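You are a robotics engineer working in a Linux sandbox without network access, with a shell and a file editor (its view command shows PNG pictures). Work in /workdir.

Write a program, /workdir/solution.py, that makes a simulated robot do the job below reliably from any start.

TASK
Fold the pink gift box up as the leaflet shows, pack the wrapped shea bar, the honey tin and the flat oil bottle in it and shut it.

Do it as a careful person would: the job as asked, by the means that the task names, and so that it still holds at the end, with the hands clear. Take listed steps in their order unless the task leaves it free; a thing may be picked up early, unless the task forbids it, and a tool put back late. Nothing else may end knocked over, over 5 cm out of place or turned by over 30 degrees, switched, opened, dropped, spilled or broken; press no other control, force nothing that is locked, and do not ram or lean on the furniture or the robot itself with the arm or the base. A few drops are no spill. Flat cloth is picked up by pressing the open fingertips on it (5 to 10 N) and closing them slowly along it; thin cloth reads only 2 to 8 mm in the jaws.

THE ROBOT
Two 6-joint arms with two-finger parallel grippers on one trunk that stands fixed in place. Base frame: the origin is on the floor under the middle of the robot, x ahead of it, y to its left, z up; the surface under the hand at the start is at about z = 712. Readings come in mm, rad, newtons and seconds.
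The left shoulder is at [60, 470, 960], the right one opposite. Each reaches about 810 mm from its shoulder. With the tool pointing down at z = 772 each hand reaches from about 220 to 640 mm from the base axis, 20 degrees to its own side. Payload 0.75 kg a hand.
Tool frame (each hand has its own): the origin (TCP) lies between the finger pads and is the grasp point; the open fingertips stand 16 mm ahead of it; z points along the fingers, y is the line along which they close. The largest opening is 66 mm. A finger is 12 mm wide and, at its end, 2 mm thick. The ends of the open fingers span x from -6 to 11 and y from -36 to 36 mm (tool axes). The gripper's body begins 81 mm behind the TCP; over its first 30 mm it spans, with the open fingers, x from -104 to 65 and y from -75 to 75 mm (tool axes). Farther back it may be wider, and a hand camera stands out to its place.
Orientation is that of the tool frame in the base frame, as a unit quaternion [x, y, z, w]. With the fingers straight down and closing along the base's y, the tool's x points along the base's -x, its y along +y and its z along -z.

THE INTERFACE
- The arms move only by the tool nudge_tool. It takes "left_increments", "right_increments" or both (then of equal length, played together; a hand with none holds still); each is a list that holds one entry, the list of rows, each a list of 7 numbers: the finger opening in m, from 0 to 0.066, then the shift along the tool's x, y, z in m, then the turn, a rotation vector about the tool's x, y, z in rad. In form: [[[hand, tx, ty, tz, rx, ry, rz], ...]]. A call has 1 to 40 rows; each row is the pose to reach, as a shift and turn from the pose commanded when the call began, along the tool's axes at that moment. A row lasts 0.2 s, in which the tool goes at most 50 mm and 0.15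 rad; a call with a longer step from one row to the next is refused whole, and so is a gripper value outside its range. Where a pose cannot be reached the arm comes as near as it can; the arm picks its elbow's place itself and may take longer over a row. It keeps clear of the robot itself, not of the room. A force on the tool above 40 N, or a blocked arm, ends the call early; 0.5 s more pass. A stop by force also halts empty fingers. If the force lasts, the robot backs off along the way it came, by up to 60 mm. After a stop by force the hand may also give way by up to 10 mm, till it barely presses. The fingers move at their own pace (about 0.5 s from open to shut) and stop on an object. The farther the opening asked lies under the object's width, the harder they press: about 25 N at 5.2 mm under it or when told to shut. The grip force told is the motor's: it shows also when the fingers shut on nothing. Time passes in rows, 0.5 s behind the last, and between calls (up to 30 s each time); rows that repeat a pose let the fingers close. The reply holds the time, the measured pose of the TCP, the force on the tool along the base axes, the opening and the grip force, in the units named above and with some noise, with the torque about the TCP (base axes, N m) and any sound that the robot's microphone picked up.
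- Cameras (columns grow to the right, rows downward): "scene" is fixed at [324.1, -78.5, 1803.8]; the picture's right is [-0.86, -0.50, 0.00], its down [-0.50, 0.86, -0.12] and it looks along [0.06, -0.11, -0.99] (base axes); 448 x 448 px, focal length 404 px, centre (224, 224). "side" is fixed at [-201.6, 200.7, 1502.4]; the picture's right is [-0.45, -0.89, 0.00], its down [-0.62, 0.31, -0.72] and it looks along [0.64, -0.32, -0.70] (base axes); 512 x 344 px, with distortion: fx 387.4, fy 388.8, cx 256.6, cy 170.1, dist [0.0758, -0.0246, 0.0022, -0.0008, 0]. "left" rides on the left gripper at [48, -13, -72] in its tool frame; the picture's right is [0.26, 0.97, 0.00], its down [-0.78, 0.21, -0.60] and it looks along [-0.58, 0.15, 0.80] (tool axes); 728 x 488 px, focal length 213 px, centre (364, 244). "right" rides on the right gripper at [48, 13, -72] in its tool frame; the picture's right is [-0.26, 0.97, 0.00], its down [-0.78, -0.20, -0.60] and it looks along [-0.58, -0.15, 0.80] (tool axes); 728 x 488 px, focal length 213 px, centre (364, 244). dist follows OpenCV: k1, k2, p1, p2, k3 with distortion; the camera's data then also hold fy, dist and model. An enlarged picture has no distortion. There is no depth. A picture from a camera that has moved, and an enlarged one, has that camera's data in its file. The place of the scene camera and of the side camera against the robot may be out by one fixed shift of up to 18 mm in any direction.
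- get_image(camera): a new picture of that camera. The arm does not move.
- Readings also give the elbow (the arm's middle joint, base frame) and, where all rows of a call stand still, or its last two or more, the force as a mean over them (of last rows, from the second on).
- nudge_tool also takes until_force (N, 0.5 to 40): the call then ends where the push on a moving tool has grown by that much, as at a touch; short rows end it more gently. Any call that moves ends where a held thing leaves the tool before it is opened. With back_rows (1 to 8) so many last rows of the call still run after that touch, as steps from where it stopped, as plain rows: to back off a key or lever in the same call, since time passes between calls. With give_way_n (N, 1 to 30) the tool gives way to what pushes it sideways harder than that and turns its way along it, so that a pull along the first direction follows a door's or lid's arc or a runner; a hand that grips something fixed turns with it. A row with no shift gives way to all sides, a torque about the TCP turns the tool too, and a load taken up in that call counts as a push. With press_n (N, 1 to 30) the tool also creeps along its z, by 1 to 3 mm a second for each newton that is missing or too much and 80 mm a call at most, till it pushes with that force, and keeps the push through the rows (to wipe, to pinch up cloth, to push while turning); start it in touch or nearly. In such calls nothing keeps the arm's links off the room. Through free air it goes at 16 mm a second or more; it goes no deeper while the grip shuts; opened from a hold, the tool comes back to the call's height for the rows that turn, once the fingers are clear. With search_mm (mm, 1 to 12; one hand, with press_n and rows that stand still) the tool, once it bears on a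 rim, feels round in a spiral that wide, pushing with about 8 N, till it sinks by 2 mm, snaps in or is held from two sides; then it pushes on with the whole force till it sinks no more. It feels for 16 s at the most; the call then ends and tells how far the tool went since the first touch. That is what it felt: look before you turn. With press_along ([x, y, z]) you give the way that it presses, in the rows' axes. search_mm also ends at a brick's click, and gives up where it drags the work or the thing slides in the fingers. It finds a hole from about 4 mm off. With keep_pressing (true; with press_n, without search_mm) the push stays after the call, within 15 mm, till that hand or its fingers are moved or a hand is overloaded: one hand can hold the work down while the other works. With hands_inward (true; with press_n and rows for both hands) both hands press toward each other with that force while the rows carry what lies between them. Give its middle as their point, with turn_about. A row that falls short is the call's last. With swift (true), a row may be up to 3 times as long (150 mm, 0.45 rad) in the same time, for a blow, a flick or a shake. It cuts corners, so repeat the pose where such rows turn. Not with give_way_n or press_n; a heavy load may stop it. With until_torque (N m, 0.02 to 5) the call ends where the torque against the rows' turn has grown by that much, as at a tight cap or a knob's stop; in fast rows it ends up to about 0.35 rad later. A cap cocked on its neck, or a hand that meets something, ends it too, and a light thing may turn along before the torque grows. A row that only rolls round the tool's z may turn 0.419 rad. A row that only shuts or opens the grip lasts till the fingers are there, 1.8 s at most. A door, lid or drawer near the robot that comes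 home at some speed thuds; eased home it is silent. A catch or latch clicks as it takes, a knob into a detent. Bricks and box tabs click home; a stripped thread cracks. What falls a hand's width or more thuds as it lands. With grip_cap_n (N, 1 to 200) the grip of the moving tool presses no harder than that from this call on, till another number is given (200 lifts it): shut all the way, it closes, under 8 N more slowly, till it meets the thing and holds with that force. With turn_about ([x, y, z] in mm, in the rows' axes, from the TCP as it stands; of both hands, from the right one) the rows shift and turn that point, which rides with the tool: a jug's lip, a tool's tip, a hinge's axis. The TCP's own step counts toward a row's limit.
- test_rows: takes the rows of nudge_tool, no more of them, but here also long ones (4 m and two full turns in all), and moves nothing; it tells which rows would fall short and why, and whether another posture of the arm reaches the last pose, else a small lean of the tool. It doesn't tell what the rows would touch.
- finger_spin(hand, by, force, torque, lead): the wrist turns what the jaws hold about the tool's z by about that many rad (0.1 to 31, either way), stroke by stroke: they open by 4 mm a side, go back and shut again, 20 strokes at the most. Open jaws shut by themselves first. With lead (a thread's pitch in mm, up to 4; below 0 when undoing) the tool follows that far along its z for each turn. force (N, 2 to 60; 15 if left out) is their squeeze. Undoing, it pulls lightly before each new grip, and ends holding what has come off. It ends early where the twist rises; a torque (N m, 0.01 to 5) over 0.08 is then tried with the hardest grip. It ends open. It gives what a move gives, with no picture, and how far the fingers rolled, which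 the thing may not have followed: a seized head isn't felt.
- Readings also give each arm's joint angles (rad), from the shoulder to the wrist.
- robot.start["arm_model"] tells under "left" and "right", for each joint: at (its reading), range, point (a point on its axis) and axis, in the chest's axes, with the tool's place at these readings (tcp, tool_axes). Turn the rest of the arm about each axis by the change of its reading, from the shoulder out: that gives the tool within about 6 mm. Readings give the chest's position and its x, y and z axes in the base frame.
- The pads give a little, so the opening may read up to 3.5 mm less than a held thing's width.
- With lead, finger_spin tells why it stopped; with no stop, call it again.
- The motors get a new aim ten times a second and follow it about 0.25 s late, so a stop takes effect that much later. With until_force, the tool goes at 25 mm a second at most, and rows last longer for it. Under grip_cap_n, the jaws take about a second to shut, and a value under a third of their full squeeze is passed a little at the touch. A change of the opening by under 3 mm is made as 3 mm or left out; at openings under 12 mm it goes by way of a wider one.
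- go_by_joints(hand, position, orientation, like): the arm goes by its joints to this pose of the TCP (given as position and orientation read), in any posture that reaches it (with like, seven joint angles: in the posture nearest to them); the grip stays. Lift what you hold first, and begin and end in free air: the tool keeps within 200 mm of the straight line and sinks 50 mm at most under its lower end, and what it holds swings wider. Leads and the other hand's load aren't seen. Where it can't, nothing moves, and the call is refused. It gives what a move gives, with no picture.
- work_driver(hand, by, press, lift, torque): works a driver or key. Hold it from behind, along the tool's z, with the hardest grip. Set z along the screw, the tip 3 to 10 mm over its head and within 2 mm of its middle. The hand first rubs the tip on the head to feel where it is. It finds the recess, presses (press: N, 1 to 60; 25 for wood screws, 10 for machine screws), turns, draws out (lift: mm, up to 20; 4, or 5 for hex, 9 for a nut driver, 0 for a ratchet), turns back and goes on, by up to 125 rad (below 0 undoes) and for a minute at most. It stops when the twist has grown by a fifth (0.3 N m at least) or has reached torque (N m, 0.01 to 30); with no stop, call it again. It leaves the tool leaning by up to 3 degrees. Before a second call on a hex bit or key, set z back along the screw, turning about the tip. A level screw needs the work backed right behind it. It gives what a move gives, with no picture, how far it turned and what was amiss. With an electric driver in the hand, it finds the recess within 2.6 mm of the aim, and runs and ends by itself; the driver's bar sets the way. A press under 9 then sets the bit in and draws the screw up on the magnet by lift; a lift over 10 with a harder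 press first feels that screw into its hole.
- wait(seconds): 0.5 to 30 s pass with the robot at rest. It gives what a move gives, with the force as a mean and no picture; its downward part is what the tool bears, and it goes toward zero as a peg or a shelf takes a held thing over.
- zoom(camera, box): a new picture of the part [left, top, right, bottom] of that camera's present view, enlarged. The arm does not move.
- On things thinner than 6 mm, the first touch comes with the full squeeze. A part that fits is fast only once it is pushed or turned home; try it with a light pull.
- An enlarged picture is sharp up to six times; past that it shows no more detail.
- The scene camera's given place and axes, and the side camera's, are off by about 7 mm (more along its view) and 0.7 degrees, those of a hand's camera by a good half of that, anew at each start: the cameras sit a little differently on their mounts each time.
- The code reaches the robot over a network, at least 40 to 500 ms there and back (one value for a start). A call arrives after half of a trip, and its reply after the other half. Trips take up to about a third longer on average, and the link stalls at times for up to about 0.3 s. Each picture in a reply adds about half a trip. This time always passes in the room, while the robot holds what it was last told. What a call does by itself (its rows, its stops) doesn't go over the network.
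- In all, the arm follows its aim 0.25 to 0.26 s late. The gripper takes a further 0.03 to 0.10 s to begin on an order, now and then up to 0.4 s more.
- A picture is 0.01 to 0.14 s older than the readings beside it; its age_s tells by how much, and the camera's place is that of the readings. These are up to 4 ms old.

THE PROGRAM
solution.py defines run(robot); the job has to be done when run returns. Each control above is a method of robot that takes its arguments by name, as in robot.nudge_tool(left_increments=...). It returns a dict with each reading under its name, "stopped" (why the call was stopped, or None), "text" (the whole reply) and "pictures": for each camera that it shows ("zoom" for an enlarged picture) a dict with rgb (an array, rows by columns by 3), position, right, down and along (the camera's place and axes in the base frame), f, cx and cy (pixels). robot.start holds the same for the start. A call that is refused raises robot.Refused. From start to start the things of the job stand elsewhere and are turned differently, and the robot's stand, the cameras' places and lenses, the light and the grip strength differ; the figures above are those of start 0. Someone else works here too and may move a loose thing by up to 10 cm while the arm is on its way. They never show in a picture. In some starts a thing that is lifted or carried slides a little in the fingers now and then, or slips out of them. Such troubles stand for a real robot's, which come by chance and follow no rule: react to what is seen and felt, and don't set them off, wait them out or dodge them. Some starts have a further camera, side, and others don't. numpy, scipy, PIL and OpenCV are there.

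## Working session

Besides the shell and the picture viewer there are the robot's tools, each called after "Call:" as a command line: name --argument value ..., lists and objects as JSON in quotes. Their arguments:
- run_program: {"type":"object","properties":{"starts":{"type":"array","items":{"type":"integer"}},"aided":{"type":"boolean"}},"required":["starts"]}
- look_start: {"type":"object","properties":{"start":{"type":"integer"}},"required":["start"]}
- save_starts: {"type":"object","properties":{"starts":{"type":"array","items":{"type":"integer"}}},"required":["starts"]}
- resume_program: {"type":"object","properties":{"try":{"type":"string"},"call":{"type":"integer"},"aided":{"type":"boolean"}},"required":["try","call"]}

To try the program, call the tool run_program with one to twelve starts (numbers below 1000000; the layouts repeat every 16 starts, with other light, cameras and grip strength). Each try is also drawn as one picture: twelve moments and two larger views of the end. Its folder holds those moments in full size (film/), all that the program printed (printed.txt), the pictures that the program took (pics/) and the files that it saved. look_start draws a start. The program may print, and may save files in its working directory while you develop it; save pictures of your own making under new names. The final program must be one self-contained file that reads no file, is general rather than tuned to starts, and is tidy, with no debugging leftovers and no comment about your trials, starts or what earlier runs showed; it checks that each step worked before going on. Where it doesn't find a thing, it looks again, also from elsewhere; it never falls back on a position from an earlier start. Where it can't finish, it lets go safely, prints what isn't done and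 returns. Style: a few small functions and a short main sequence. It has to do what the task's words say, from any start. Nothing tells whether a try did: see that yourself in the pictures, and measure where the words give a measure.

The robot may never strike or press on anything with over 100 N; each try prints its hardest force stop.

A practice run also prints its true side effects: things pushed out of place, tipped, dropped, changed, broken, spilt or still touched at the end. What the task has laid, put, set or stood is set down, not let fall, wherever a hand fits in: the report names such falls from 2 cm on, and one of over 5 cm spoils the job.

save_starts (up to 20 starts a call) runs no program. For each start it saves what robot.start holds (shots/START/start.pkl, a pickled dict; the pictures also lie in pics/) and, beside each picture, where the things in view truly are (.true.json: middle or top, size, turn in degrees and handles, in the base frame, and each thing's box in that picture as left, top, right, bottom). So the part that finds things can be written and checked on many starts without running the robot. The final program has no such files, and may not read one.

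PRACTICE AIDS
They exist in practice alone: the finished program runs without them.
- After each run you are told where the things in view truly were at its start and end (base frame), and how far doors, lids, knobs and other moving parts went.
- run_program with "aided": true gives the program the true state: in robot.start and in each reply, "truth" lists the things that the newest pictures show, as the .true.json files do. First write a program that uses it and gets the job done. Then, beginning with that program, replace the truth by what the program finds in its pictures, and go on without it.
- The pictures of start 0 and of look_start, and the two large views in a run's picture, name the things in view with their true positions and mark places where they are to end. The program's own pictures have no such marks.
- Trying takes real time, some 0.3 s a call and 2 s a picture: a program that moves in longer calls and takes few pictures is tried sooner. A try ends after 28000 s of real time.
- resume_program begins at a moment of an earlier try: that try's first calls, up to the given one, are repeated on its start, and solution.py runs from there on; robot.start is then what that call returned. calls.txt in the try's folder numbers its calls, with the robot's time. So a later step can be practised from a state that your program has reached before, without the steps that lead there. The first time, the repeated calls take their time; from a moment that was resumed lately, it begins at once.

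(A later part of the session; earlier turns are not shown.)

```bash
cd /workdir && cat src/d_sight.py src/e_items.py
```

```text
def drawn(outlines, shape):
    """A mask of what the outlines cover."""
    mask = np.zeros(shape, np.uint8)
    for outline in outlines:
        cv2.fillPoly(mask, [np.round((np.clip(outline, -9999, 9999) - 0.5) * 8).astype(np.int32)], 1, shift=3)
    return mask


def sample(image, pixels):
    return map_coordinates(image, [pixels[..., 1] - 0.5, pixels[..., 0] - 0.5], order=1, mode="nearest")


class View:
    """A picture, the place of its camera, and which of its pixels show card (1), table (-1) or neither."""

    def __init__(self, picture, arm=None):
        self.rgb, self.f, self.centre = picture["rgb"], picture["f"], np.array([picture["cx"], picture["cy"]])
        self.given = np.array(picture["position"], float), np.column_stack([picture[k] for k in ("right", "down", "along")])
        self.arm, self.reading = arm, arm and (arm.read, arm.q)
        logs = np.log(cv2.GaussianBlur(self.rgb.astype(np.float32), (0, 0), 0.7) + 8)
        red, blue = logs[..., 0] - logs[..., 1], logs[..., 2] - logs[..., 1]
        self.hue = np.dstack([red, blue])
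        self.light, self.pink = logs[..., 0], np.minimum(red + blue, 1.3 * red)
        self.pink[(self.rgb[..., 0] > 252) & (self.rgb[..., 1] < 245) & (blue > -0.05)] += 0.12  # card in the sun
        self.free = 1 - drawn([FINGERS] if arm else [], red.shape)
        card = (self.pink > 0.14) & (self.light > np.log(70))
        table = (self.pink < 0.1) & (blue < 0) & (self.light > np.log(100)) & (self.rgb[..., 1] < 250)
        self.evidence = (card.astype(np.float32) - table) * self.free
        slope = cv2.GaussianBlur(np.hypot(*np.gradient(logs[..., 1])), (0, 0), 1.2)
        self.lines = np.pad((np.minimum(10 * slope, 1) * self.free)[1:-1, 1:-1], 1)
        self.place(np.zeros(6))

    def place(self, slack):
        """Puts the camera where the arm's calibration and a further small shift and turn say it is."""
        self.position, self.axes = self.given
        if self.arm:
            (p, R), (true_p, self.tool) = self.reading[0], self.arm.corrected(*self.reading)
            self.position = true_p + self.tool @ ((self.position - p) @ R + self.arm.error[12:15])
            self.axes = self.tool @ turn(self.arm.error[15:]) @ R.T @ self.axes
        self.position, self.axes = self.position + slack[:3], turn(slack[3:]) @ self.axes

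    def project(self, points):
        ahead = (points - self.position) @ self.axes
        return self.centre + self.f * ahead[..., :2] / np.maximum(ahead[..., 2:], 5)

    def plan(self, image, middle, half, step, height):
        """An image as seen from straight above on a level plane; columns run along x and rows along y."""
        grid = np.arange(-half, half + step / 2, step)
        points = np.stack(np.broadcast_arrays(middle[0] + grid, middle[1] + grid[:, None], height), -1)
        pixels = (self.project(points) - 0.5).astype(np.float32)
        return cv2.remap(image, pixels[..., 0], pixels[..., 1], cv2.INTER_LINEAR)

    def bare(self, spots, radius):
        """Whether the table has nothing but its own hue around each spot."""
        hues = np.array([self.plan(self.hue, spot, radius, 4, TABLE) for spot in spots])
        return (abs(hues - np.median(hues, axis=(0, 1, 2))).max(3) > 0.16).mean((1, 2)) < 0.02

    def shadow(self, box):
        return drawn([self.project(face) for face in box.faces()], self.pink.shape)

    def mismatch(self, box):
        """The share of table seen where the box should be, and of card seen around it."""
        covered = self.shadow(box)
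        inside = self.evidence[covered > 0]
        around = self.evidence[cv2.dilate(covered, np.ones((17, 17))) > cv2.dilate(covered, np.ones((5, 5)))]
        return (inside < 0).sum() / max(1, (inside > 0).sum()), (around > 0).sum() / max(1, around.size)

    def edges(self, pixels, normals, reach):
        """How far along each normal the card ends, and whether such an end was found."""
        steps = np.arange(-reach - 3, reach + 3.1, 0.5)
        lines = pixels[:, None] + steps[:, None] * normals[:, None]
        pink, light, free = (sample(image, lines) for image in (self.pink, self.light, self.free))
        ends = (pink[:, :-12] > 0.14) & (pink[:, 12:] < 0.14) & (light[:, 12:] > light[:, :-12] - 0.6)
        slope = pink[:, 4:-8] - pink[:, 8:-4]
        merit = slope * ends * free[:, 12:] * free[:, :-12] / (1 + (steps[6:-6] / reach) ** 2 / 2)
        rows, best = np.arange(len(pixels)), np.clip(merit.argmax(1), 1, merit.shape[1] - 2)
        a, b, c = (slope[rows, best + k] for k in (-1, 0, 1))
        nudge = np.clip(0.25 * (a - c) / np.minimum(a - 2 * b + c, -1e-6), -0.5, 0.5)
        return steps[best + 6] + nudge, (merit[rows, best] > 0.05) & (best == merit.argmax(1))


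class Tracker:
    """A Kalman filter over both arms' errors, the slack of the present camera, and the box's place and folds."""

    SLACK, PLACE, FOLDS = slice(36, 42), slice(42, 45), slice(45, None)

    def __init__(self, arms):
        self.state = np.zeros(45 + len(CREASES))
        self.parts = {arm: slice(18 * i, 18 * i + 18) for i, arm in enumerate(arms)}
        for arm, part in self.parts.items():
            arm.error = self.state[part]
        arm_doubt = np.r_[np.radians([1, 1, 1, 2, 2, 2]), [4] * 3, [0.005] * 3, [4] * 3, [0.007] * 3]
        self.cov = np.diag(np.r_[arm_doubt, arm_doubt, [1] * 9, [0.3] * len(CREASES)] ** 2)

    @property
    def box(self):
        return Box(*self.state[self.PLACE], dict(zip(CREASES, self.state[self.FOLDS])))

    def index(self, part):
        return np.arange(len(self.state))[45 + CREASES.index(part) if part in CREASES else part]

    def assume(self, part, value, doubt=4):
        """Replaces what is known about a crease or another part of the state."""
        index = np.atleast_1d(self.index(part))
        self.cov[index], self.cov[:, index] = 0, 0
        self.state[index], self.cov[index, index] = value, np.square(doubt)

    def search(self, view, yaws):
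        """Finds the box anywhere on the table, at one of these turns."""
        middle, box, found = np.array([380, -60]), self.box, []
        seen = view.plan(view.evidence, middle, 600, 3, TABLE)
        for yaw in yaws:
            faces = [(view.position + (face - view.position) * (TABLE - view.position[2]) / (face[:, 2:] - view.position[2]))
                     for face in Box(*box.origin[:2], yaw, box.angles).faces()]
            shape = drawn([(face - box.origin)[:, :2] / 3 + 110.5 for face in faces], (221, 221))
            _, score, _, at = cv2.minMaxLoc(cv2.matchTemplate(seen, shape.astype(np.float32), cv2.TM_CCORR))
            found.append((score, *(middle - 270 + 3 * np.array(at)), yaw))
        self.assume(self.PLACE, max(found)[1:], [20, 20, 4])

    def scan(self, views, name, expected):
        """Finds roughly how far one crease is folded."""
        box, angles, scores = self.box, np.arange(-30 * (name[0] == "ear"), 115, 3.0), []
        for box.angles[name] in angles:
            rims = box.rims()
            scores.append(sum(cv2.sumElems(view.evidence * view.shadow(box))[0] + 12 * sample(view.lines, view.project(rims)).sum()
                              for view in views))
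        return angles[np.argmax(scores - abs(angles - expected))]

    def outline(self, view):
        """Pixels of the box's outline, the outward normal at each, and how the state moves them along it."""
        box, rows = self.box, []
        covered = view.shadow(box)
        for name, (R, shift, creases) in box.frames().items():
            points = RIMS[name][:, :3] @ R.T + shift + np.sign((view.position - shift) @ R[:, 2]) * CARD / 2 * R[:, 2]
            out = RIMS[name][:, 3:] @ R.T
            across = np.cross(np.cross(out, R[:, 2]), points - view.position)
            across *= np.sign((across * out).sum(1, keepdims=True)) / np.linalg.norm(across @ view.axes[:, :2], axis=1)[:, None]
            depth = (points - view.position) @ view.axes[:, 2]
            pull = across * view.f / np.maximum(depth, 5)[:, None]
            J = np.zeros((len(points), len(self.state)))
            J[:, self.SLACK] = -np.c_[pull, np.cross(points - view.position, pull)]
            J[:, self.PLACE] = np.c_[pull[:, :2], np.radians(np.cross(points - box.origin, pull)[:, 2])]
            for crease, (point, axis) in creases.items():
                J[:, self.index(crease)] = np.radians(np.cross(points - point, pull) @ axis)
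            rows.append((view.project(points), across @ view.axes[:, :2], J, np.linalg.norm(pull, axis=1), depth))
        pixels, normals, J, scale, depth = map(np.concatenate, zip(*rows))
        if view.arm:
            J[:, self.parts[view.arm]] = J[:, self.SLACK] @ np.c_[
                view.arm.effect(view.reading[1], view.position), np.kron(np.eye(2), view.tool)]
        keep = (depth > 30) & (pixels > 4).all(1) & (pixels < np.array(covered.shape[::-1]) - 4).all(1)
        keep &= sample(view.free, pixels) > 0
        for beyond in (2 + 2.5 * scale, 4 + 4 * scale):
            keep &= sample(covered, pixels + beyond[:, None] * normals) == 0
        return pixels[keep], normals[keep], J[keep], scale[keep]

    def misfit(self, view, reach):
        """How far the card's edges lie from the outline, how much each counts, and how the state moves them."""
        view.place(self.state[self.SLACK])
        pixels, normals, J, scale = self.outline(view)
        misses, found = view.edges(pixels, normals, reach)
        return misses, found / (1 + (5 * misses / reach) ** 2) / (max(reach / 4, 1) ** 2 + scale ** 2), J

    def fit(self, views, loose=()):
        """Fits the state to the card's edges; keeps the result and returns True if the pictures bear it out."""
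        self.assume(self.SLACK, 0, np.repeat([0.5, 0.002] if views[0].arm else [10, 0.012], 3))
        before, prior, known = self.state.copy(), self.state.copy(), np.linalg.inv(self.cov)
        for reach in (30, 20, 20, 12, 9, 8, 5, 4, 3, 3):
            for name in 2 * loose if reach == 9 else ():
                self.state[self.index(name)] = prior[self.index(name)] = self.scan(views, name, before[self.index(name)])
            misses, weights, J = map(np.concatenate, zip(*[self.misfit(view, reach) for view in views]))
            if reach > 9:
                weights *= ~J[:, [self.index(name) for name in loose]].any(1)
            information = known + J.T @ (J * weights[:, None])
            self.state += np.linalg.solve(information, J.T @ (weights * misses) + known @ (prior - self.state))
        holes, spill = np.max([view.mismatch(self.box) for view in views], axis=0)
        surprise = (self.state - prior) @ known @ (self.state - prior)
        self.quality = (((weights > 0) & (abs(misses) < 1.5)).sum(), len(misses), holes, spill, surprise)
        if self.quality[0] > 40 and holes < 0.25 and spill < 0.2 and surprise < 60:
            self.cov = np.linalg.inv(information)
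            return True
        self.state[:] = before
        for view in views:
            view.place(np.zeros(6))
        return False

    def loosen(self, loose):
        """Allows for what the hands may have done to the box since it was last seen."""
        self.assume(self.PLACE, self.state[self.PLACE], [12, 12, 4])
        for name, angle in self.box.angles.items():
            self.assume(name, angle, 4 if name in loose else 1 if abs(angle) < 5 else 2)

    def update(self, views, loose=()):
        """Fits the box where it was, or else wherever the pictures show it."""
        if self.fit(views, loose):
            return True
        place = self.state[self.PLACE].copy()
        self.search(views[0], place[2] + np.arange(-48, 49, 4))
        if self.fit(views, loose):
            return True
        self.assume(self.PLACE, place, [12, 12, 4])
        return False


def oblong(left, right, low, high):
    return np.array([(left, low), (right, low), (right, high), (left, high)], float)


def disc(radius):
    return radius * np.array([along(a) for a in range(0, 360, 10)])


def tones(rgb):
    """Brightness and yellowness, in a form that the strength of the light only shifts."""
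    logs = np.log(np.float32(rgb) + 20)
    return np.dstack([logs[..., 1], logs[..., 1] - logs[..., 2]])


class Item:
    """A thing to pack: how its top looks (x runs across the grip), its slot in the box, and where it was last seen."""

    def __init__(self, name, slot, symmetry, outline, *patches):
        self.name, self.slot, self.symmetry, self.outline, self.patches = name, slot, symmetry, outline, patches
        self.width, self.place, self.yaw = np.ptp(outline[:, 0]), None, 0.0

    def likeness(self, yaw, step):
        half = int((np.linalg.norm(self.outline, axis=1).max() + 2) / step)
        rgb = np.full((6 * half + 3, 6 * half + 3, 3), (150, 133, 108), np.float32)
        for outline, colour in self.patches:
            rgb[drawn([(outline @ spin(UP, yaw)[:2, :2].T / step + half + 0.5) * 3], rgb.shape[:2]) > 0] = colour
        return cv2.GaussianBlur(tones(cv2.resize(rgb, (2 * half + 1,) * 2, interpolation=cv2.INTER_AREA)), (0, 0), 1 / step)

    def match(self, view, middle, half, step, yaws, lift=0):
        """The best likeness in a level square, on the table or above it: its score, place and turn."""
        seen = tones(view.plan(view.rgb, middle, half, step, TABLE + 20 + lift))
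        seen, found = cv2.GaussianBlur(seen, (0, 0), 1 / step), []
        for yaw in yaws:
            likeness = self.likeness(yaw, step)
            _, score, _, at = cv2.minMaxLoc(cv2.matchTemplate(seen, likeness, cv2.TM_CCOEFF_NORMED))
            found.append((score, *(middle[:2] - half + step * (np.array(at) + len(likeness) // 2)), yaw))
        score, x, y, yaw = max(found)
        return score, np.array([x, y]), yaw

    def find(self, view, middle, half, rivals):
        """Looks for the thing around a point; notes where it lies if nothing else fits better there."""
        _, place, yaw = self.match(view, middle, half, 2, range(0, self.symmetry, 10))
        self.score, place, yaw = self.match(view, place, 48, 0.75, yaw + np.arange(-8, 9, 2)[:self.symmetry])
        found = self.score > 0.52 and all(
            rival.match(view, place, 46, 2, range(0, rival.symmetry, 10))[0] < self.score for rival in rivals if rival is not self)
        self.place, self.yaw = (place, yaw) if found else (None, 0.0)
        return found

    def footprint(self):
        return self.outline @ spin(UP, self.yaw)[:2, :2].T + self.place


def gifts():
    bar, tin, bottle, ink = oblong(-20, 20, -31, 31), disc(25.5), oblong(-18, 18, -35, 35), (165, 150, 110)
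    return [
        Item("honey tin", (1, -26), 1, tin, (tin, (175, 170, 165)), (disc(22.5), (220, 190, 105)), (disc(13), (200, 170, 95))),
        Item("flat oil bottle", (-43, 25), 360, bottle, (oblong(-17.5, 17.5, -35, 20), (70, 100, 50)),
             (oblong(-14, 14, -26, 11), (205, 200, 175)), (oblong(-8, 8, 21, 35), (195, 145, 50))),
        Item("wrapped shea bar", (41, 28), 180, bar, (bar, (215, 200, 155)), (oblong(-2.5, 2.5, -26, 26), ink),
             (oblong(7, 11, -15, 15), ink), (oblong(-11, -7, -15, 15), ink))]
```

```bash
cd /workdir && cat src/f_rig.py src/g_look.py src/h_carry.py
```

```text
class Rig:
    """Both arms, the cameras, and what is known about the box and the things to pack."""

    def __init__(self, robot):
        self.robot = robot
        self.left, self.right = self.arms = Arm("left", robot.start), Arm("right", robot.start)
        self.scene = View(robot.start["pictures"]["scene"])
        self.tracker, self.items, self.clicks = Tracker(self.arms), gifts(), 0

    @property
    def box(self):
        return self.tracker.box

    def other(self, arm):
        return self.right if arm is self.left else self.left

    def leeway(self, arm, path):
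        """How well a path keeps within the arm's reach and clear of the other hand; below zero if it does not."""
        return min(arm.room(path), (gap(path, [self.other(arm).aim]) - 15) / 300)

    def call(self, tool, **arguments):
        reply = getattr(self.robot, tool)(**arguments)
        self.clicks += reply["text"].count("click")
        if "left_position" in reply:
            for arm in self.arms:
                arm.update(reply)
        return reply

    def play(self, paths, **options):
        """Runs the arms along their paths together."""
        count = max(len(path) for path in paths.values())
        plans = {arm: arm.commands(path + path[-1:] * (count - len(path))) for arm, path in paths.items()}
        rows = {arm: [arm.told] for arm in paths}
        for step in range(count):
            parts = max(rows_between(rows[arm][-1], plans[arm][step], 48, 0.145) for arm in paths)
            for arm in paths:
                rows[arm] += between(rows[arm][-1], plans[arm][step], parts)
        for first in range(1, max(map(len, rows.values())), 40):
            for arm in paths:
                p0, R0 = arm.told[:2]
                options[arm.name + "_increments"] = [[
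                    [float(np.clip(grip, 0, 66)) / 1000, *((p - p0) @ R0 / 1000).tolist(), *turn_of(R0.T @ R).tolist()]
                    for p, R, grip in rows[arm][first:first + 40]]]
            reply = self.call("nudge_tool", **options)
            for arm in paths:
                arm.told, arm.aim = rows[arm][:first + 40][-1], paths[arm][-1]
            if reply["stopped"] or "out of reach" in reply["text"]:
                for arm in self.arms:
                    arm.rest_here()
                    arm.push = 0 * UP
                raise Stopped(reply["stopped"] or "a pose was out of reach")

    def move(self, arm, tip=None, R=None, grip=None, speed=30, hold=0, **options):
        path = arm.line(tip, R, grip, speed)
        self.play({arm: path + path[-1:] * hold}, **options)

    def resync(self, arm):
        """Gives the motors a known aim again, in free air."""
        if arm.room([arm.aim]) > 0.1:
            p, R = arm.told[:2]
            self.call("go_by_joints", hand=arm.name, position=p.tolist(), like=np.insert(arm.q, 2, 0).tolist(),
                      orientation=Rotation.from_matrix(R).as_quat().tolist())
            arm.sure = True

    def travel(self, arm, tip, R, grip=None, over=None):
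        """Goes up, across above the box while the wrist turns the way its joints allow, and down to a pose."""
        if arm.push.any():
            self.withdraw(arm)
        over = over or max(self.box.rims()[:, 2].max() + 40, TABLE + 70)
        start, end = np.r_[arm.aim[0][:2], max(over, arm.aim[0][2])], np.r_[tip[:2], max(over, tip[2])]
        grip = arm.aim[2] if grip is None else grip
        path = arm.line(start)
        q0, q1 = arm.solve(start, arm.aim[1], arm.aim_q, bounded=True)[0], arm.posture(end, R)
        steps = int(max(np.linalg.norm(end - start) / 35, np.abs(q1 - q0).max() / 0.12)) + 1
        for t in np.arange(1, steps + 1) / steps:
            p, M = arm.true_chain(q0 + (q1 - q0) * t)[:2]
            p = np.r_[(p + M @ TIP)[:2], start[2] + t * (end[2] - start[2])]
            path.append((spared(p, M, 12), M, grip))
        if not arm.sure:
            self.play({arm: path})
            self.resync(arm)
            path = [arm.aim]
        self.play({arm: path + arm.line(tip, R, start=path[-1], speed=20)})

    def follow(self, arm, path, most=25):
        """Follows a path against a springy load, pushing the harder the farther the fingertips trail."""
        for first in range(0, len(path), 2):
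            self.play({arm: path[first:first + 2]})
            J = arm.effect(arm.q, arm.aim[0])[:3, :6]
            arm.push = arm.push + 0.8 * np.linalg.solve(J / STIFFNESS @ J.T + 0.3 * np.eye(3), arm.aim[0] - arm.pose()[0])
            arm.push = arm.push * min(1, most / max(np.linalg.norm(arm.push), 1))

    def guarded(self, arm, path, rows=3):
        """Follows a path and stops if something holds the hand back."""
        for first in range(0, len(path), rows):
            self.play({arm: path[first:first + rows]})
            if arm.trail() > 14:
                raise Stopped(f"the {arm.name} hand was held back")

    def touch(self, arm, tip, R, grip, force=3):
        """Lowers the hand onto what lies at that pose; returns the shift to where it was met."""
        self.move(arm, tip + 7 * UP, R, grip, speed=15)
        arm.push = -force * UP
        self.move(arm, tip, speed=4, hold=1)
        return (arm.pose()[0] - tip) * UP

    def press(self, arm, tip, R, grip, force):
        self.travel(arm, tip + 25 * UP, R, grip)
        rise = self.touch(arm, tip, R, grip)
        arm.push = -force * UP
        self.move(arm, tip + rise, hold=1)

    def withdraw(self, arm, grip=None):
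        """Eases off, opens as far as told and draws the fingers back along themselves."""
        arm.push = 0 * UP
        self.move(arm, grip=grip, hold=0 if grip is None else 2)
        self.move(arm, spared(arm.aim[0] - 28 * arm.aim[1][:, 2], arm.aim[1], 3), speed=12)

    def park(self, *arms):
        for arm in arms:
            tip = np.array([260, 400 * arm.side, 1000])
            if np.linalg.norm(arm.aim[0] - tip) > 40:
                self.travel(arm, tip, lean(90 * arm.side, 0, 90 * arm.side))

    def let_go(self):
        """Frees both hands from whatever they touch and takes them away."""
        for _ in range(3):
            with suppress(Stopped, self.robot.Refused):
                for arm in sorted(self.arms, key=lambda arm: arm.push.any()):
                    arm.rest_here()
                    arm.push = 0 * UP
                    self.move(arm, arm.aim[0] + 3 * UP, grip=min(66, arm.width + 14), hold=2)
                    self.move(arm, spared(arm.aim[0] + 20 * UP - 15 * arm.aim[1][:, 2], arm.aim[1], 12), grip=66, speed=5)
                return self.park(*self.arms)

    def picture(self, arm):
        return View(self.call("get_image", camera=arm.name)["pictures"][arm.name], arm)

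    def overview(self, x, y, half):
        """An enlarged picture of a part of the table from the scene camera, with the hands out of its way."""
        self.park(*self.arms)
        size = self.scene.rgb.shape[0]
        half = min(half * self.scene.f / (self.scene.position[2] - TABLE), size / 2)
        corner = np.clip(self.scene.project(np.array([x, y, TABLE])) - half, 0, size - 2 * half)
        reply = self.call("zoom", camera="scene", box=[int(edge) for edge in (*corner, *(corner + 2 * half))])
        return View(reply["pictures"]["zoom"])


LEANS = np.array([lean(side, tilt, roll) for tilt in (0, 20, 40) for side in range(0, 360, 45 if tilt else 360)
                  for roll in range(0, 360, 30)])


def outlook(arm, target, far, swing, tilt, roll):
    """The pose from which a hand's camera sees a target from that far, above its fingers."""
    R = lean(azimuth(arm.points[1] - target) + swing, tilt, roll)
    return target - R @ (far * unit([-0.08, 0, 1]) + arm.eye), R, 0


def in_sight(arm, offsets):
    """For each lean of the hand, the share of the points around its camera that show above the fingers."""
    x, y, z = (offsets @ LEANS).T
    rise = (0.97 * x - 0.26 * arm.side * y) / np.maximum(z, 1)
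    return np.mean((-0.38 < rise) & (rise < 0.2) & (abs(y) < 1.2 * z), axis=0)


def outlooks(rig, arm, wanted, around, slant=0 * UP):
    """Poses within reach that show the wanted points at about that slant, and many of those around; the best first."""
    effort, rated = 0.1 * np.linalg.norm(turn_of(arm.aim[1].T @ LEANS), axis=1), []
    for far, x, y in product((400, 340, 280), (0, -0.3, 0.3), (0, -0.3, 0.3)):
        eye = wanted.mean(0) + far * unit(UP + slant + [x, y, 0])
        merits = 2 * in_sight(arm, wanted - eye) + 1.5 * in_sight(arm, around - eye) - effort
        merits -= 3 * abs(slant[:2] @ [x, y]) + 0.3 * np.hypot(x, y) + far / 600
        rated += [(merit, (eye - R @ arm.eye, R, 0)) for merit, R in zip(merits, LEANS)]
    return (pose for _, pose in sorted(rated, key=lambda entry: -entry[0])
            if arm.stretch(pose) < 0.97 and gap([pose], [rig.other(arm).aim]) > 50 and arm.room([pose]) > 0.1)


def view_of(rig, arm, wanted, around, slant=0 * UP, choice=0):
    """Takes a picture of the wanted points from the best pose, or from a later choice."""
    poses = list(islice(outlooks(rig, arm, wanted, around, slant), choice + 1))
    if not poses:
        raise Failed(f"the {arm.name} camera cannot be brought there")
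    rig.travel(arm, *poses[-1])
    return rig.picture(arm)


def find_box(rig):
    """Searches the whole table for the box, with the scene camera and, failing that, with the hands' cameras."""
    for arm in (None, rig.right, rig.left):
        if arm:
            rig.park(rig.other(arm))
            rig.travel(arm, *outlook(arm, np.array([380, 100 * arm.side - 100, TABLE]), 450, 0, 25, 90 * arm.side))
        view = rig.picture(arm) if arm else rig.overview(400, -120, 420)
        rig.tracker.search(view, range(0, 360, 4))
        if rig.tracker.fit([view]):
            return
    raise Failed("the box is not to be seen")


def look(rig, arm, *loose):
    """Measures anew where the box lies and how far the named creases stand; returns the box."""
    for choice in (0, 20, 0, 50):
        box = rig.box
        faces = dict(zip(box.frames(), box.faces()[::2]))
        wanted = np.vstack([faces[name] for name in loose or faces])
        slants = [share * box.way(*PANELS[loose[0]][2]) for share in (-0.7, 0.45)] if loose else [0 * UP]
        views = [view_of(rig, arm, wanted, box.rims()[::8], slant, choice) for slant in slants]
        rig.tracker.loosen(loose)
        if rig.tracker.update(views, loose):
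            return rig.box
        if choice == 20:
            find_box(rig)
    raise Failed("the box's edges are not to be made out")


def calibrate(rig):
    """Finds the flat blank, and learns from views of it how far each arm's readings are off."""
    find_box(rig)
    for arm in rig.arms:
        seen = 0
        for far, swing, tilt, roll in ((380, 0, 20, 90), (300, 35, 35, 180), (300, -35, 35, 270), (330, 0, 25, 0),
                                       (260, -20, 15, 225), (260, 20, 15, 45), (340, 0, 30, 315), (340, 0, 25, 135)):
            target = rig.box.at(0, 60) + [0, 60 * arm.side, 0]
            poses = [outlook(arm, target, far, swing, tilt + more, roll) for more in (0, 10, 20)]
            poses = [pose for pose in poses if arm.room([pose]) > 0.1]
            if poses and seen < 6:
                rig.travel(arm, *poses[0])
                seen += rig.tracker.update([rig.picture(arm)])
        if seen < 3:
            raise Failed(f"the {arm.name} camera does not show the blank")
        rig.park(arm)


def find_items(rig):
    """Finds the things from above, and those that don't show there with the left hand's camera."""
    view = rig.overview(440, 10, 340)
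    rig.tracker.loosen(())
    rig.tracker.update([view])
    missing = [item for item in rig.items if not item.find(view, np.array([450, 10]), 320, rig.items)]
    for spot in ((380, 130), (380, -20), (550, 130), (530, -20), (400, -170)):
        if missing:
            target = np.array([*spot, TABLE])
            closer = view_of(rig, rig.left, target[None], target + [(x, y, 0) for x, y in disc(90)])
            missing = [item for item in missing if not item.find(closer, target, 170, rig.items)]
    if missing:
        raise Failed(f"the {missing[0].name} is not to be seen")
    return view


def grip_pose(place, yaw, tilt, sideways, grip):
    """Fingers on both sides of a thing on the table, tilted about the line along which they close."""
    R = spin(UP, yaw) @ spin([0, 1, 0], sideways) @ spin([1, 0, 0], tilt) @ axes(-UP, np.array([1, 0, 0]))
    return np.r_[place, TABLE + 13 + 0.3 * abs(sideways)] + 6 * R[:, 2], R, grip


def clearance(pose, points):
    """How far fingers and hand keep from the points, and the hand from low things on the table."""
    tip, R, grip = pose
    x, y, z = ((points - tip) @ R).T
    fingers = np.max([z, abs(y) - grip / 2 - 2 + 0.4 * z, x - 8, 0.36 * z - x - 9], axis=0)
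    body = np.max([z + 78, abs(y) - 75, x - 62, -x - 107], axis=0)
    return min(fingers.min(), body.min(), (tip + (BODY - TIP) @ R.T)[:, 2].min() - TABLE - 22)


def obstacles(rig, item):
    """Points on the box and on the other things to pack."""
    tops = [rim(other.footprint())[:, :3] + (TABLE + 20) * UP for other in rig.items if other is not item]
    return np.vstack([rig.box.rims(), *tops])


def best_grip(arm, item, place, yaw, tilt, sideways, points):
    """A pose within reach and clear of the points that holds the thing there, at any turn if none is given."""
    yaws = [yaw] if yaw is not None and item.symmetry > 1 else azimuth(arm.points[1][:2] - place) + np.arange(0, 180, 30)
    for side in sorted({0, sideways, -sideways}, key=abs):
        poses = [grip_pose(place, y + flip, tilt, side, item.width + 7) for y in yaws for flip in (0, 180)]
        poses = [pose for pose in poses if arm.stretch(pose) < 1 and clearance(pose, points) > -1]
        merits = [min(arm.room([pose, (pose[0] + 60 * UP, *pose[1:])]), 0.3, 0.1 + clearance(pose, points) / 50) for pose in poses]
        if max(merits, default=0) > 0.04:
            return poses[np.argmax(merits)]
    return None


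def plan_move(rig, item, goals):
    """The arm and its poses at both ends for moving a thing to the first goal (place, turn) that the least tilt reaches."""
    points = obstacles(rig, item)
    tilts = sorted(product((0, 10, -10, 20, -20, 28, -28, 36, -36, 44), (0, 8)), key=lambda t: abs(t[0]) + 3 * t[1])
    for tilt, arm in product(tilts, rig.arms):
        pick = best_grip(arm, item, item.place, item.yaw, *tilt, points)
        for goal in goals if pick else ():
            put = best_grip(arm, item, *goal, *tilt, points)
            if put:
                return arm, pick, put
    return None


def sweep(box):
    """Points that the box covers on its way to the workplace, and where a finger comes at its front."""
    raised = Box(*SIDE_PLACE.origin[:2], SIDE_PLACE.yaw, {**box.angles, **dict.fromkeys(SIDES, 80)})
    boxes = [box.towards(SIDE_PLACE, share) for share in np.linspace(0, 1, 16)]
    boxes += [raised.towards(WORKPLACE, share) for share in (0.5, 1)]
    return np.vstack([b.cover() for b in boxes] + [WORKPLACE.at(x, -200)[:2] for x in (-54, 0)])


def distance(a, b):
    """The least distance between two sets of points."""
    return np.linalg.norm(np.atleast_2d(a)[:, None] - b, axis=2).min()


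def free_spots(rig, view, item, taken):
    """Goals on the bare table, away from the points taken and from the other things, the nearest first."""
    others = np.array([other.place for other in rig.items if other is not item])
    spots = [np.array(spot) for spot in product(range(260, 661, 20), range(-300, 281, 20))]
    spots = [spot for spot in spots if distance(spot, taken) > 68 and distance(spot, others) > 76]
    bare = view.bare(spots, 46)
    return [(spot, None) for spot in sorted(compress(spots, bare), key=lambda spot: np.linalg.norm(spot - item.place))]


def realigned(pose, item, was):
    """A grip pose that follows the thing from where it was thought to lie to where it is now seen."""
    place, yaw = was
    swing = (item.yaw - yaw + 90) % 180 - 90 if item.symmetry > 1 else 0
    tip, R, grip = swung(pose, np.r_[place, 0], UP, swing)
    return tip + np.r_[item.place - place, 0], R, grip


def take(rig, arm, item, pose):
    """Looks closely at the thing from just above it and grips it; returns the pose of the grip."""
    was = item.place, item.yaw
    rig.travel(arm, pose[0] + 48 * UP, pose[1], 66)
    if not item.find(rig.picture(arm), was[0], 62, ()) or np.linalg.norm(item.place - was[0]) > 16:
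        raise Failed(f"the {item.name} is no longer where it was")
    tip, R, _ = realigned(pose, item, was)
    rig.move(arm, tip + 28 * UP, R, min(66, item.width + 13), speed=12, hold=1)
    rig.guarded(arm, arm.line(tip, speed=6), rows=6)
    rig.move(arm, grip=0, hold=5, grip_cap_n=14)
    if not -6 < arm.width - item.width < 4:
        raise Failed(f"the {item.name} is not in the fingers")
    return tip, R, 0


def set_down(rig, arm, item, held, pose):
    """Carries the thing low to its goal, allowing for how it sits in the fingers, and lets go once it stands."""
    tip, R, grip = pose
    rims = rig.box.rims()
    near = np.array([distance(point[:2], np.linspace(held[0], tip, 30)[:, :2]) < 65 for point in rims])
    over = rims[near, 2].max(initial=TABLE + 20) + 20
    rig.move(arm, held[0] + 20 * UP, speed=6)
    rig.travel(arm, np.r_[tip[:2], min(over, TABLE + 72)], R, over=over)
    middle, turn_now = arm.pose()[0] - 6 * R[:, 2], azimuth(R[:, 1])
    yaws = [turn_now + flip for flip in range(0, item.symmetry, 180)]
    score, place, _ = item.match(rig.picture(arm), middle, 58, 0.75, yaws, middle[2] - TABLE - 13)
    if abs(arm.width - item.width) > 7:
        raise Failed(f"the {item.name} has slipped from the fingers")
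    if score > 0.4:
        way = np.cross(R[:, 1], UP)
        tip = tip - way * (way[:2] @ (place - middle[:2]))
    tip = tip + (CARD if (abs(rig.box.local(tip[:2])) < 80).all() else 0) * UP
    rig.guarded(arm, arm.line(np.r_[tip[:2], arm.aim[0][2]]) + arm.line(tip + 7 * UP, speed=8, start=(np.r_[tip[:2], arm.aim[0][2]], R, 0)))
    if rig.touch(arm, tip, R, 0)[2] > 9:
        arm.push = 0 * UP
        rig.move(arm, np.r_[tip[:2], over], speed=10)
        rig.travel(arm, *held, over=over)
    arm.push = 0 * UP
    rig.move(arm, grip=grip, hold=3)
    rig.move(arm, arm.aim[0] + 30 * UP, speed=8)


def leaning(arm, point, way, least):
    """The least lean towards a side, from the given one on, at which the arm reaches a point."""
    poses = [lean(azimuth(way), tilt, roll) for tilt in range(least, 46, 5) for roll in (180, 0)]
    return max(poses, key=lambda R: min(0.06, arm.room([(point + 40 * UP, R, 66), (point, R, 66)])))


def drag(rig, arm, point, way, force):
    """Slides what lies under a point a little way along the table, with the fingertips pressed on it."""
    rig.press(arm, point, leaning(arm, point, arm.points[1] - point, 15), 20, force)
    rig.move(arm, arm.aim[0] + 55 * way, speed=8)
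    rig.withdraw(arm)


def relocate(rig, view, item, goals):
    """Moves a thing to one of the goals or, where no grip reaches both, first to a handier place."""
    move = plan_move(rig, item, goals)
    if not move:
        spots = free_spots(rig, view, item, np.vstack([rig.box.cover(), item.place]))
        move = plan_move(rig, item, sorted(spots, key=lambda goal: np.linalg.norm(goal[0] - [400, 60]))[:60])
    if move:
        arm, pick, put = move
        set_down(rig, arm, item, take(rig, arm, item, pick), put)
    else:
        arm = min(rig.arms, key=lambda arm: np.linalg.norm(arm.points[1][:2] - item.place))
        drag(rig, arm, np.r_[item.place, TABLE + 19], unit(np.r_[arm.points[1][:2] - item.place, 0]), 8)


def clear_the_way(rig):
    """Sets aside the things that lie where the blank has to go."""
    for _ in range(8):
        view = find_items(rig)
        taken = sweep(rig.box)
        in_the_way = [item for item in rig.items if distance(rim(item.footprint())[:, :2], taken) < 22]
        if not in_the_way:
            return
        relocate(rig, view, in_the_way[0], free_spots(rig, view, in_the_way[0], taken))
    raise Failed(f"the {in_the_way[0].name} stays in the way")


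def packed(box, item):
    """Whether a thing lies at its slot, clear of where the lid's wings and flap come down."""
    x, y = box.local(item.footprint()).T
    return np.linalg.norm(box.local(item.place) - item.slot) < 9 and abs(x).max() < 73 and -57 < y.min() and y.max() < 69


def pack(rig):
    for _ in range(9):
        view = find_items(rig)
        outside = [item for item in rig.items if not packed(rig.box, item)]
        if not outside:
            return
        item = min(outside, key=lambda item: np.linalg.norm(item.place - rig.box.origin[:2]))
        box = look(rig, rig.left)
        relocate(rig, view, item, [(box.at(*item.slot)[:2], box.yaw)])
    raise Failed(f"the {outside[0].name} is not in its place")
```

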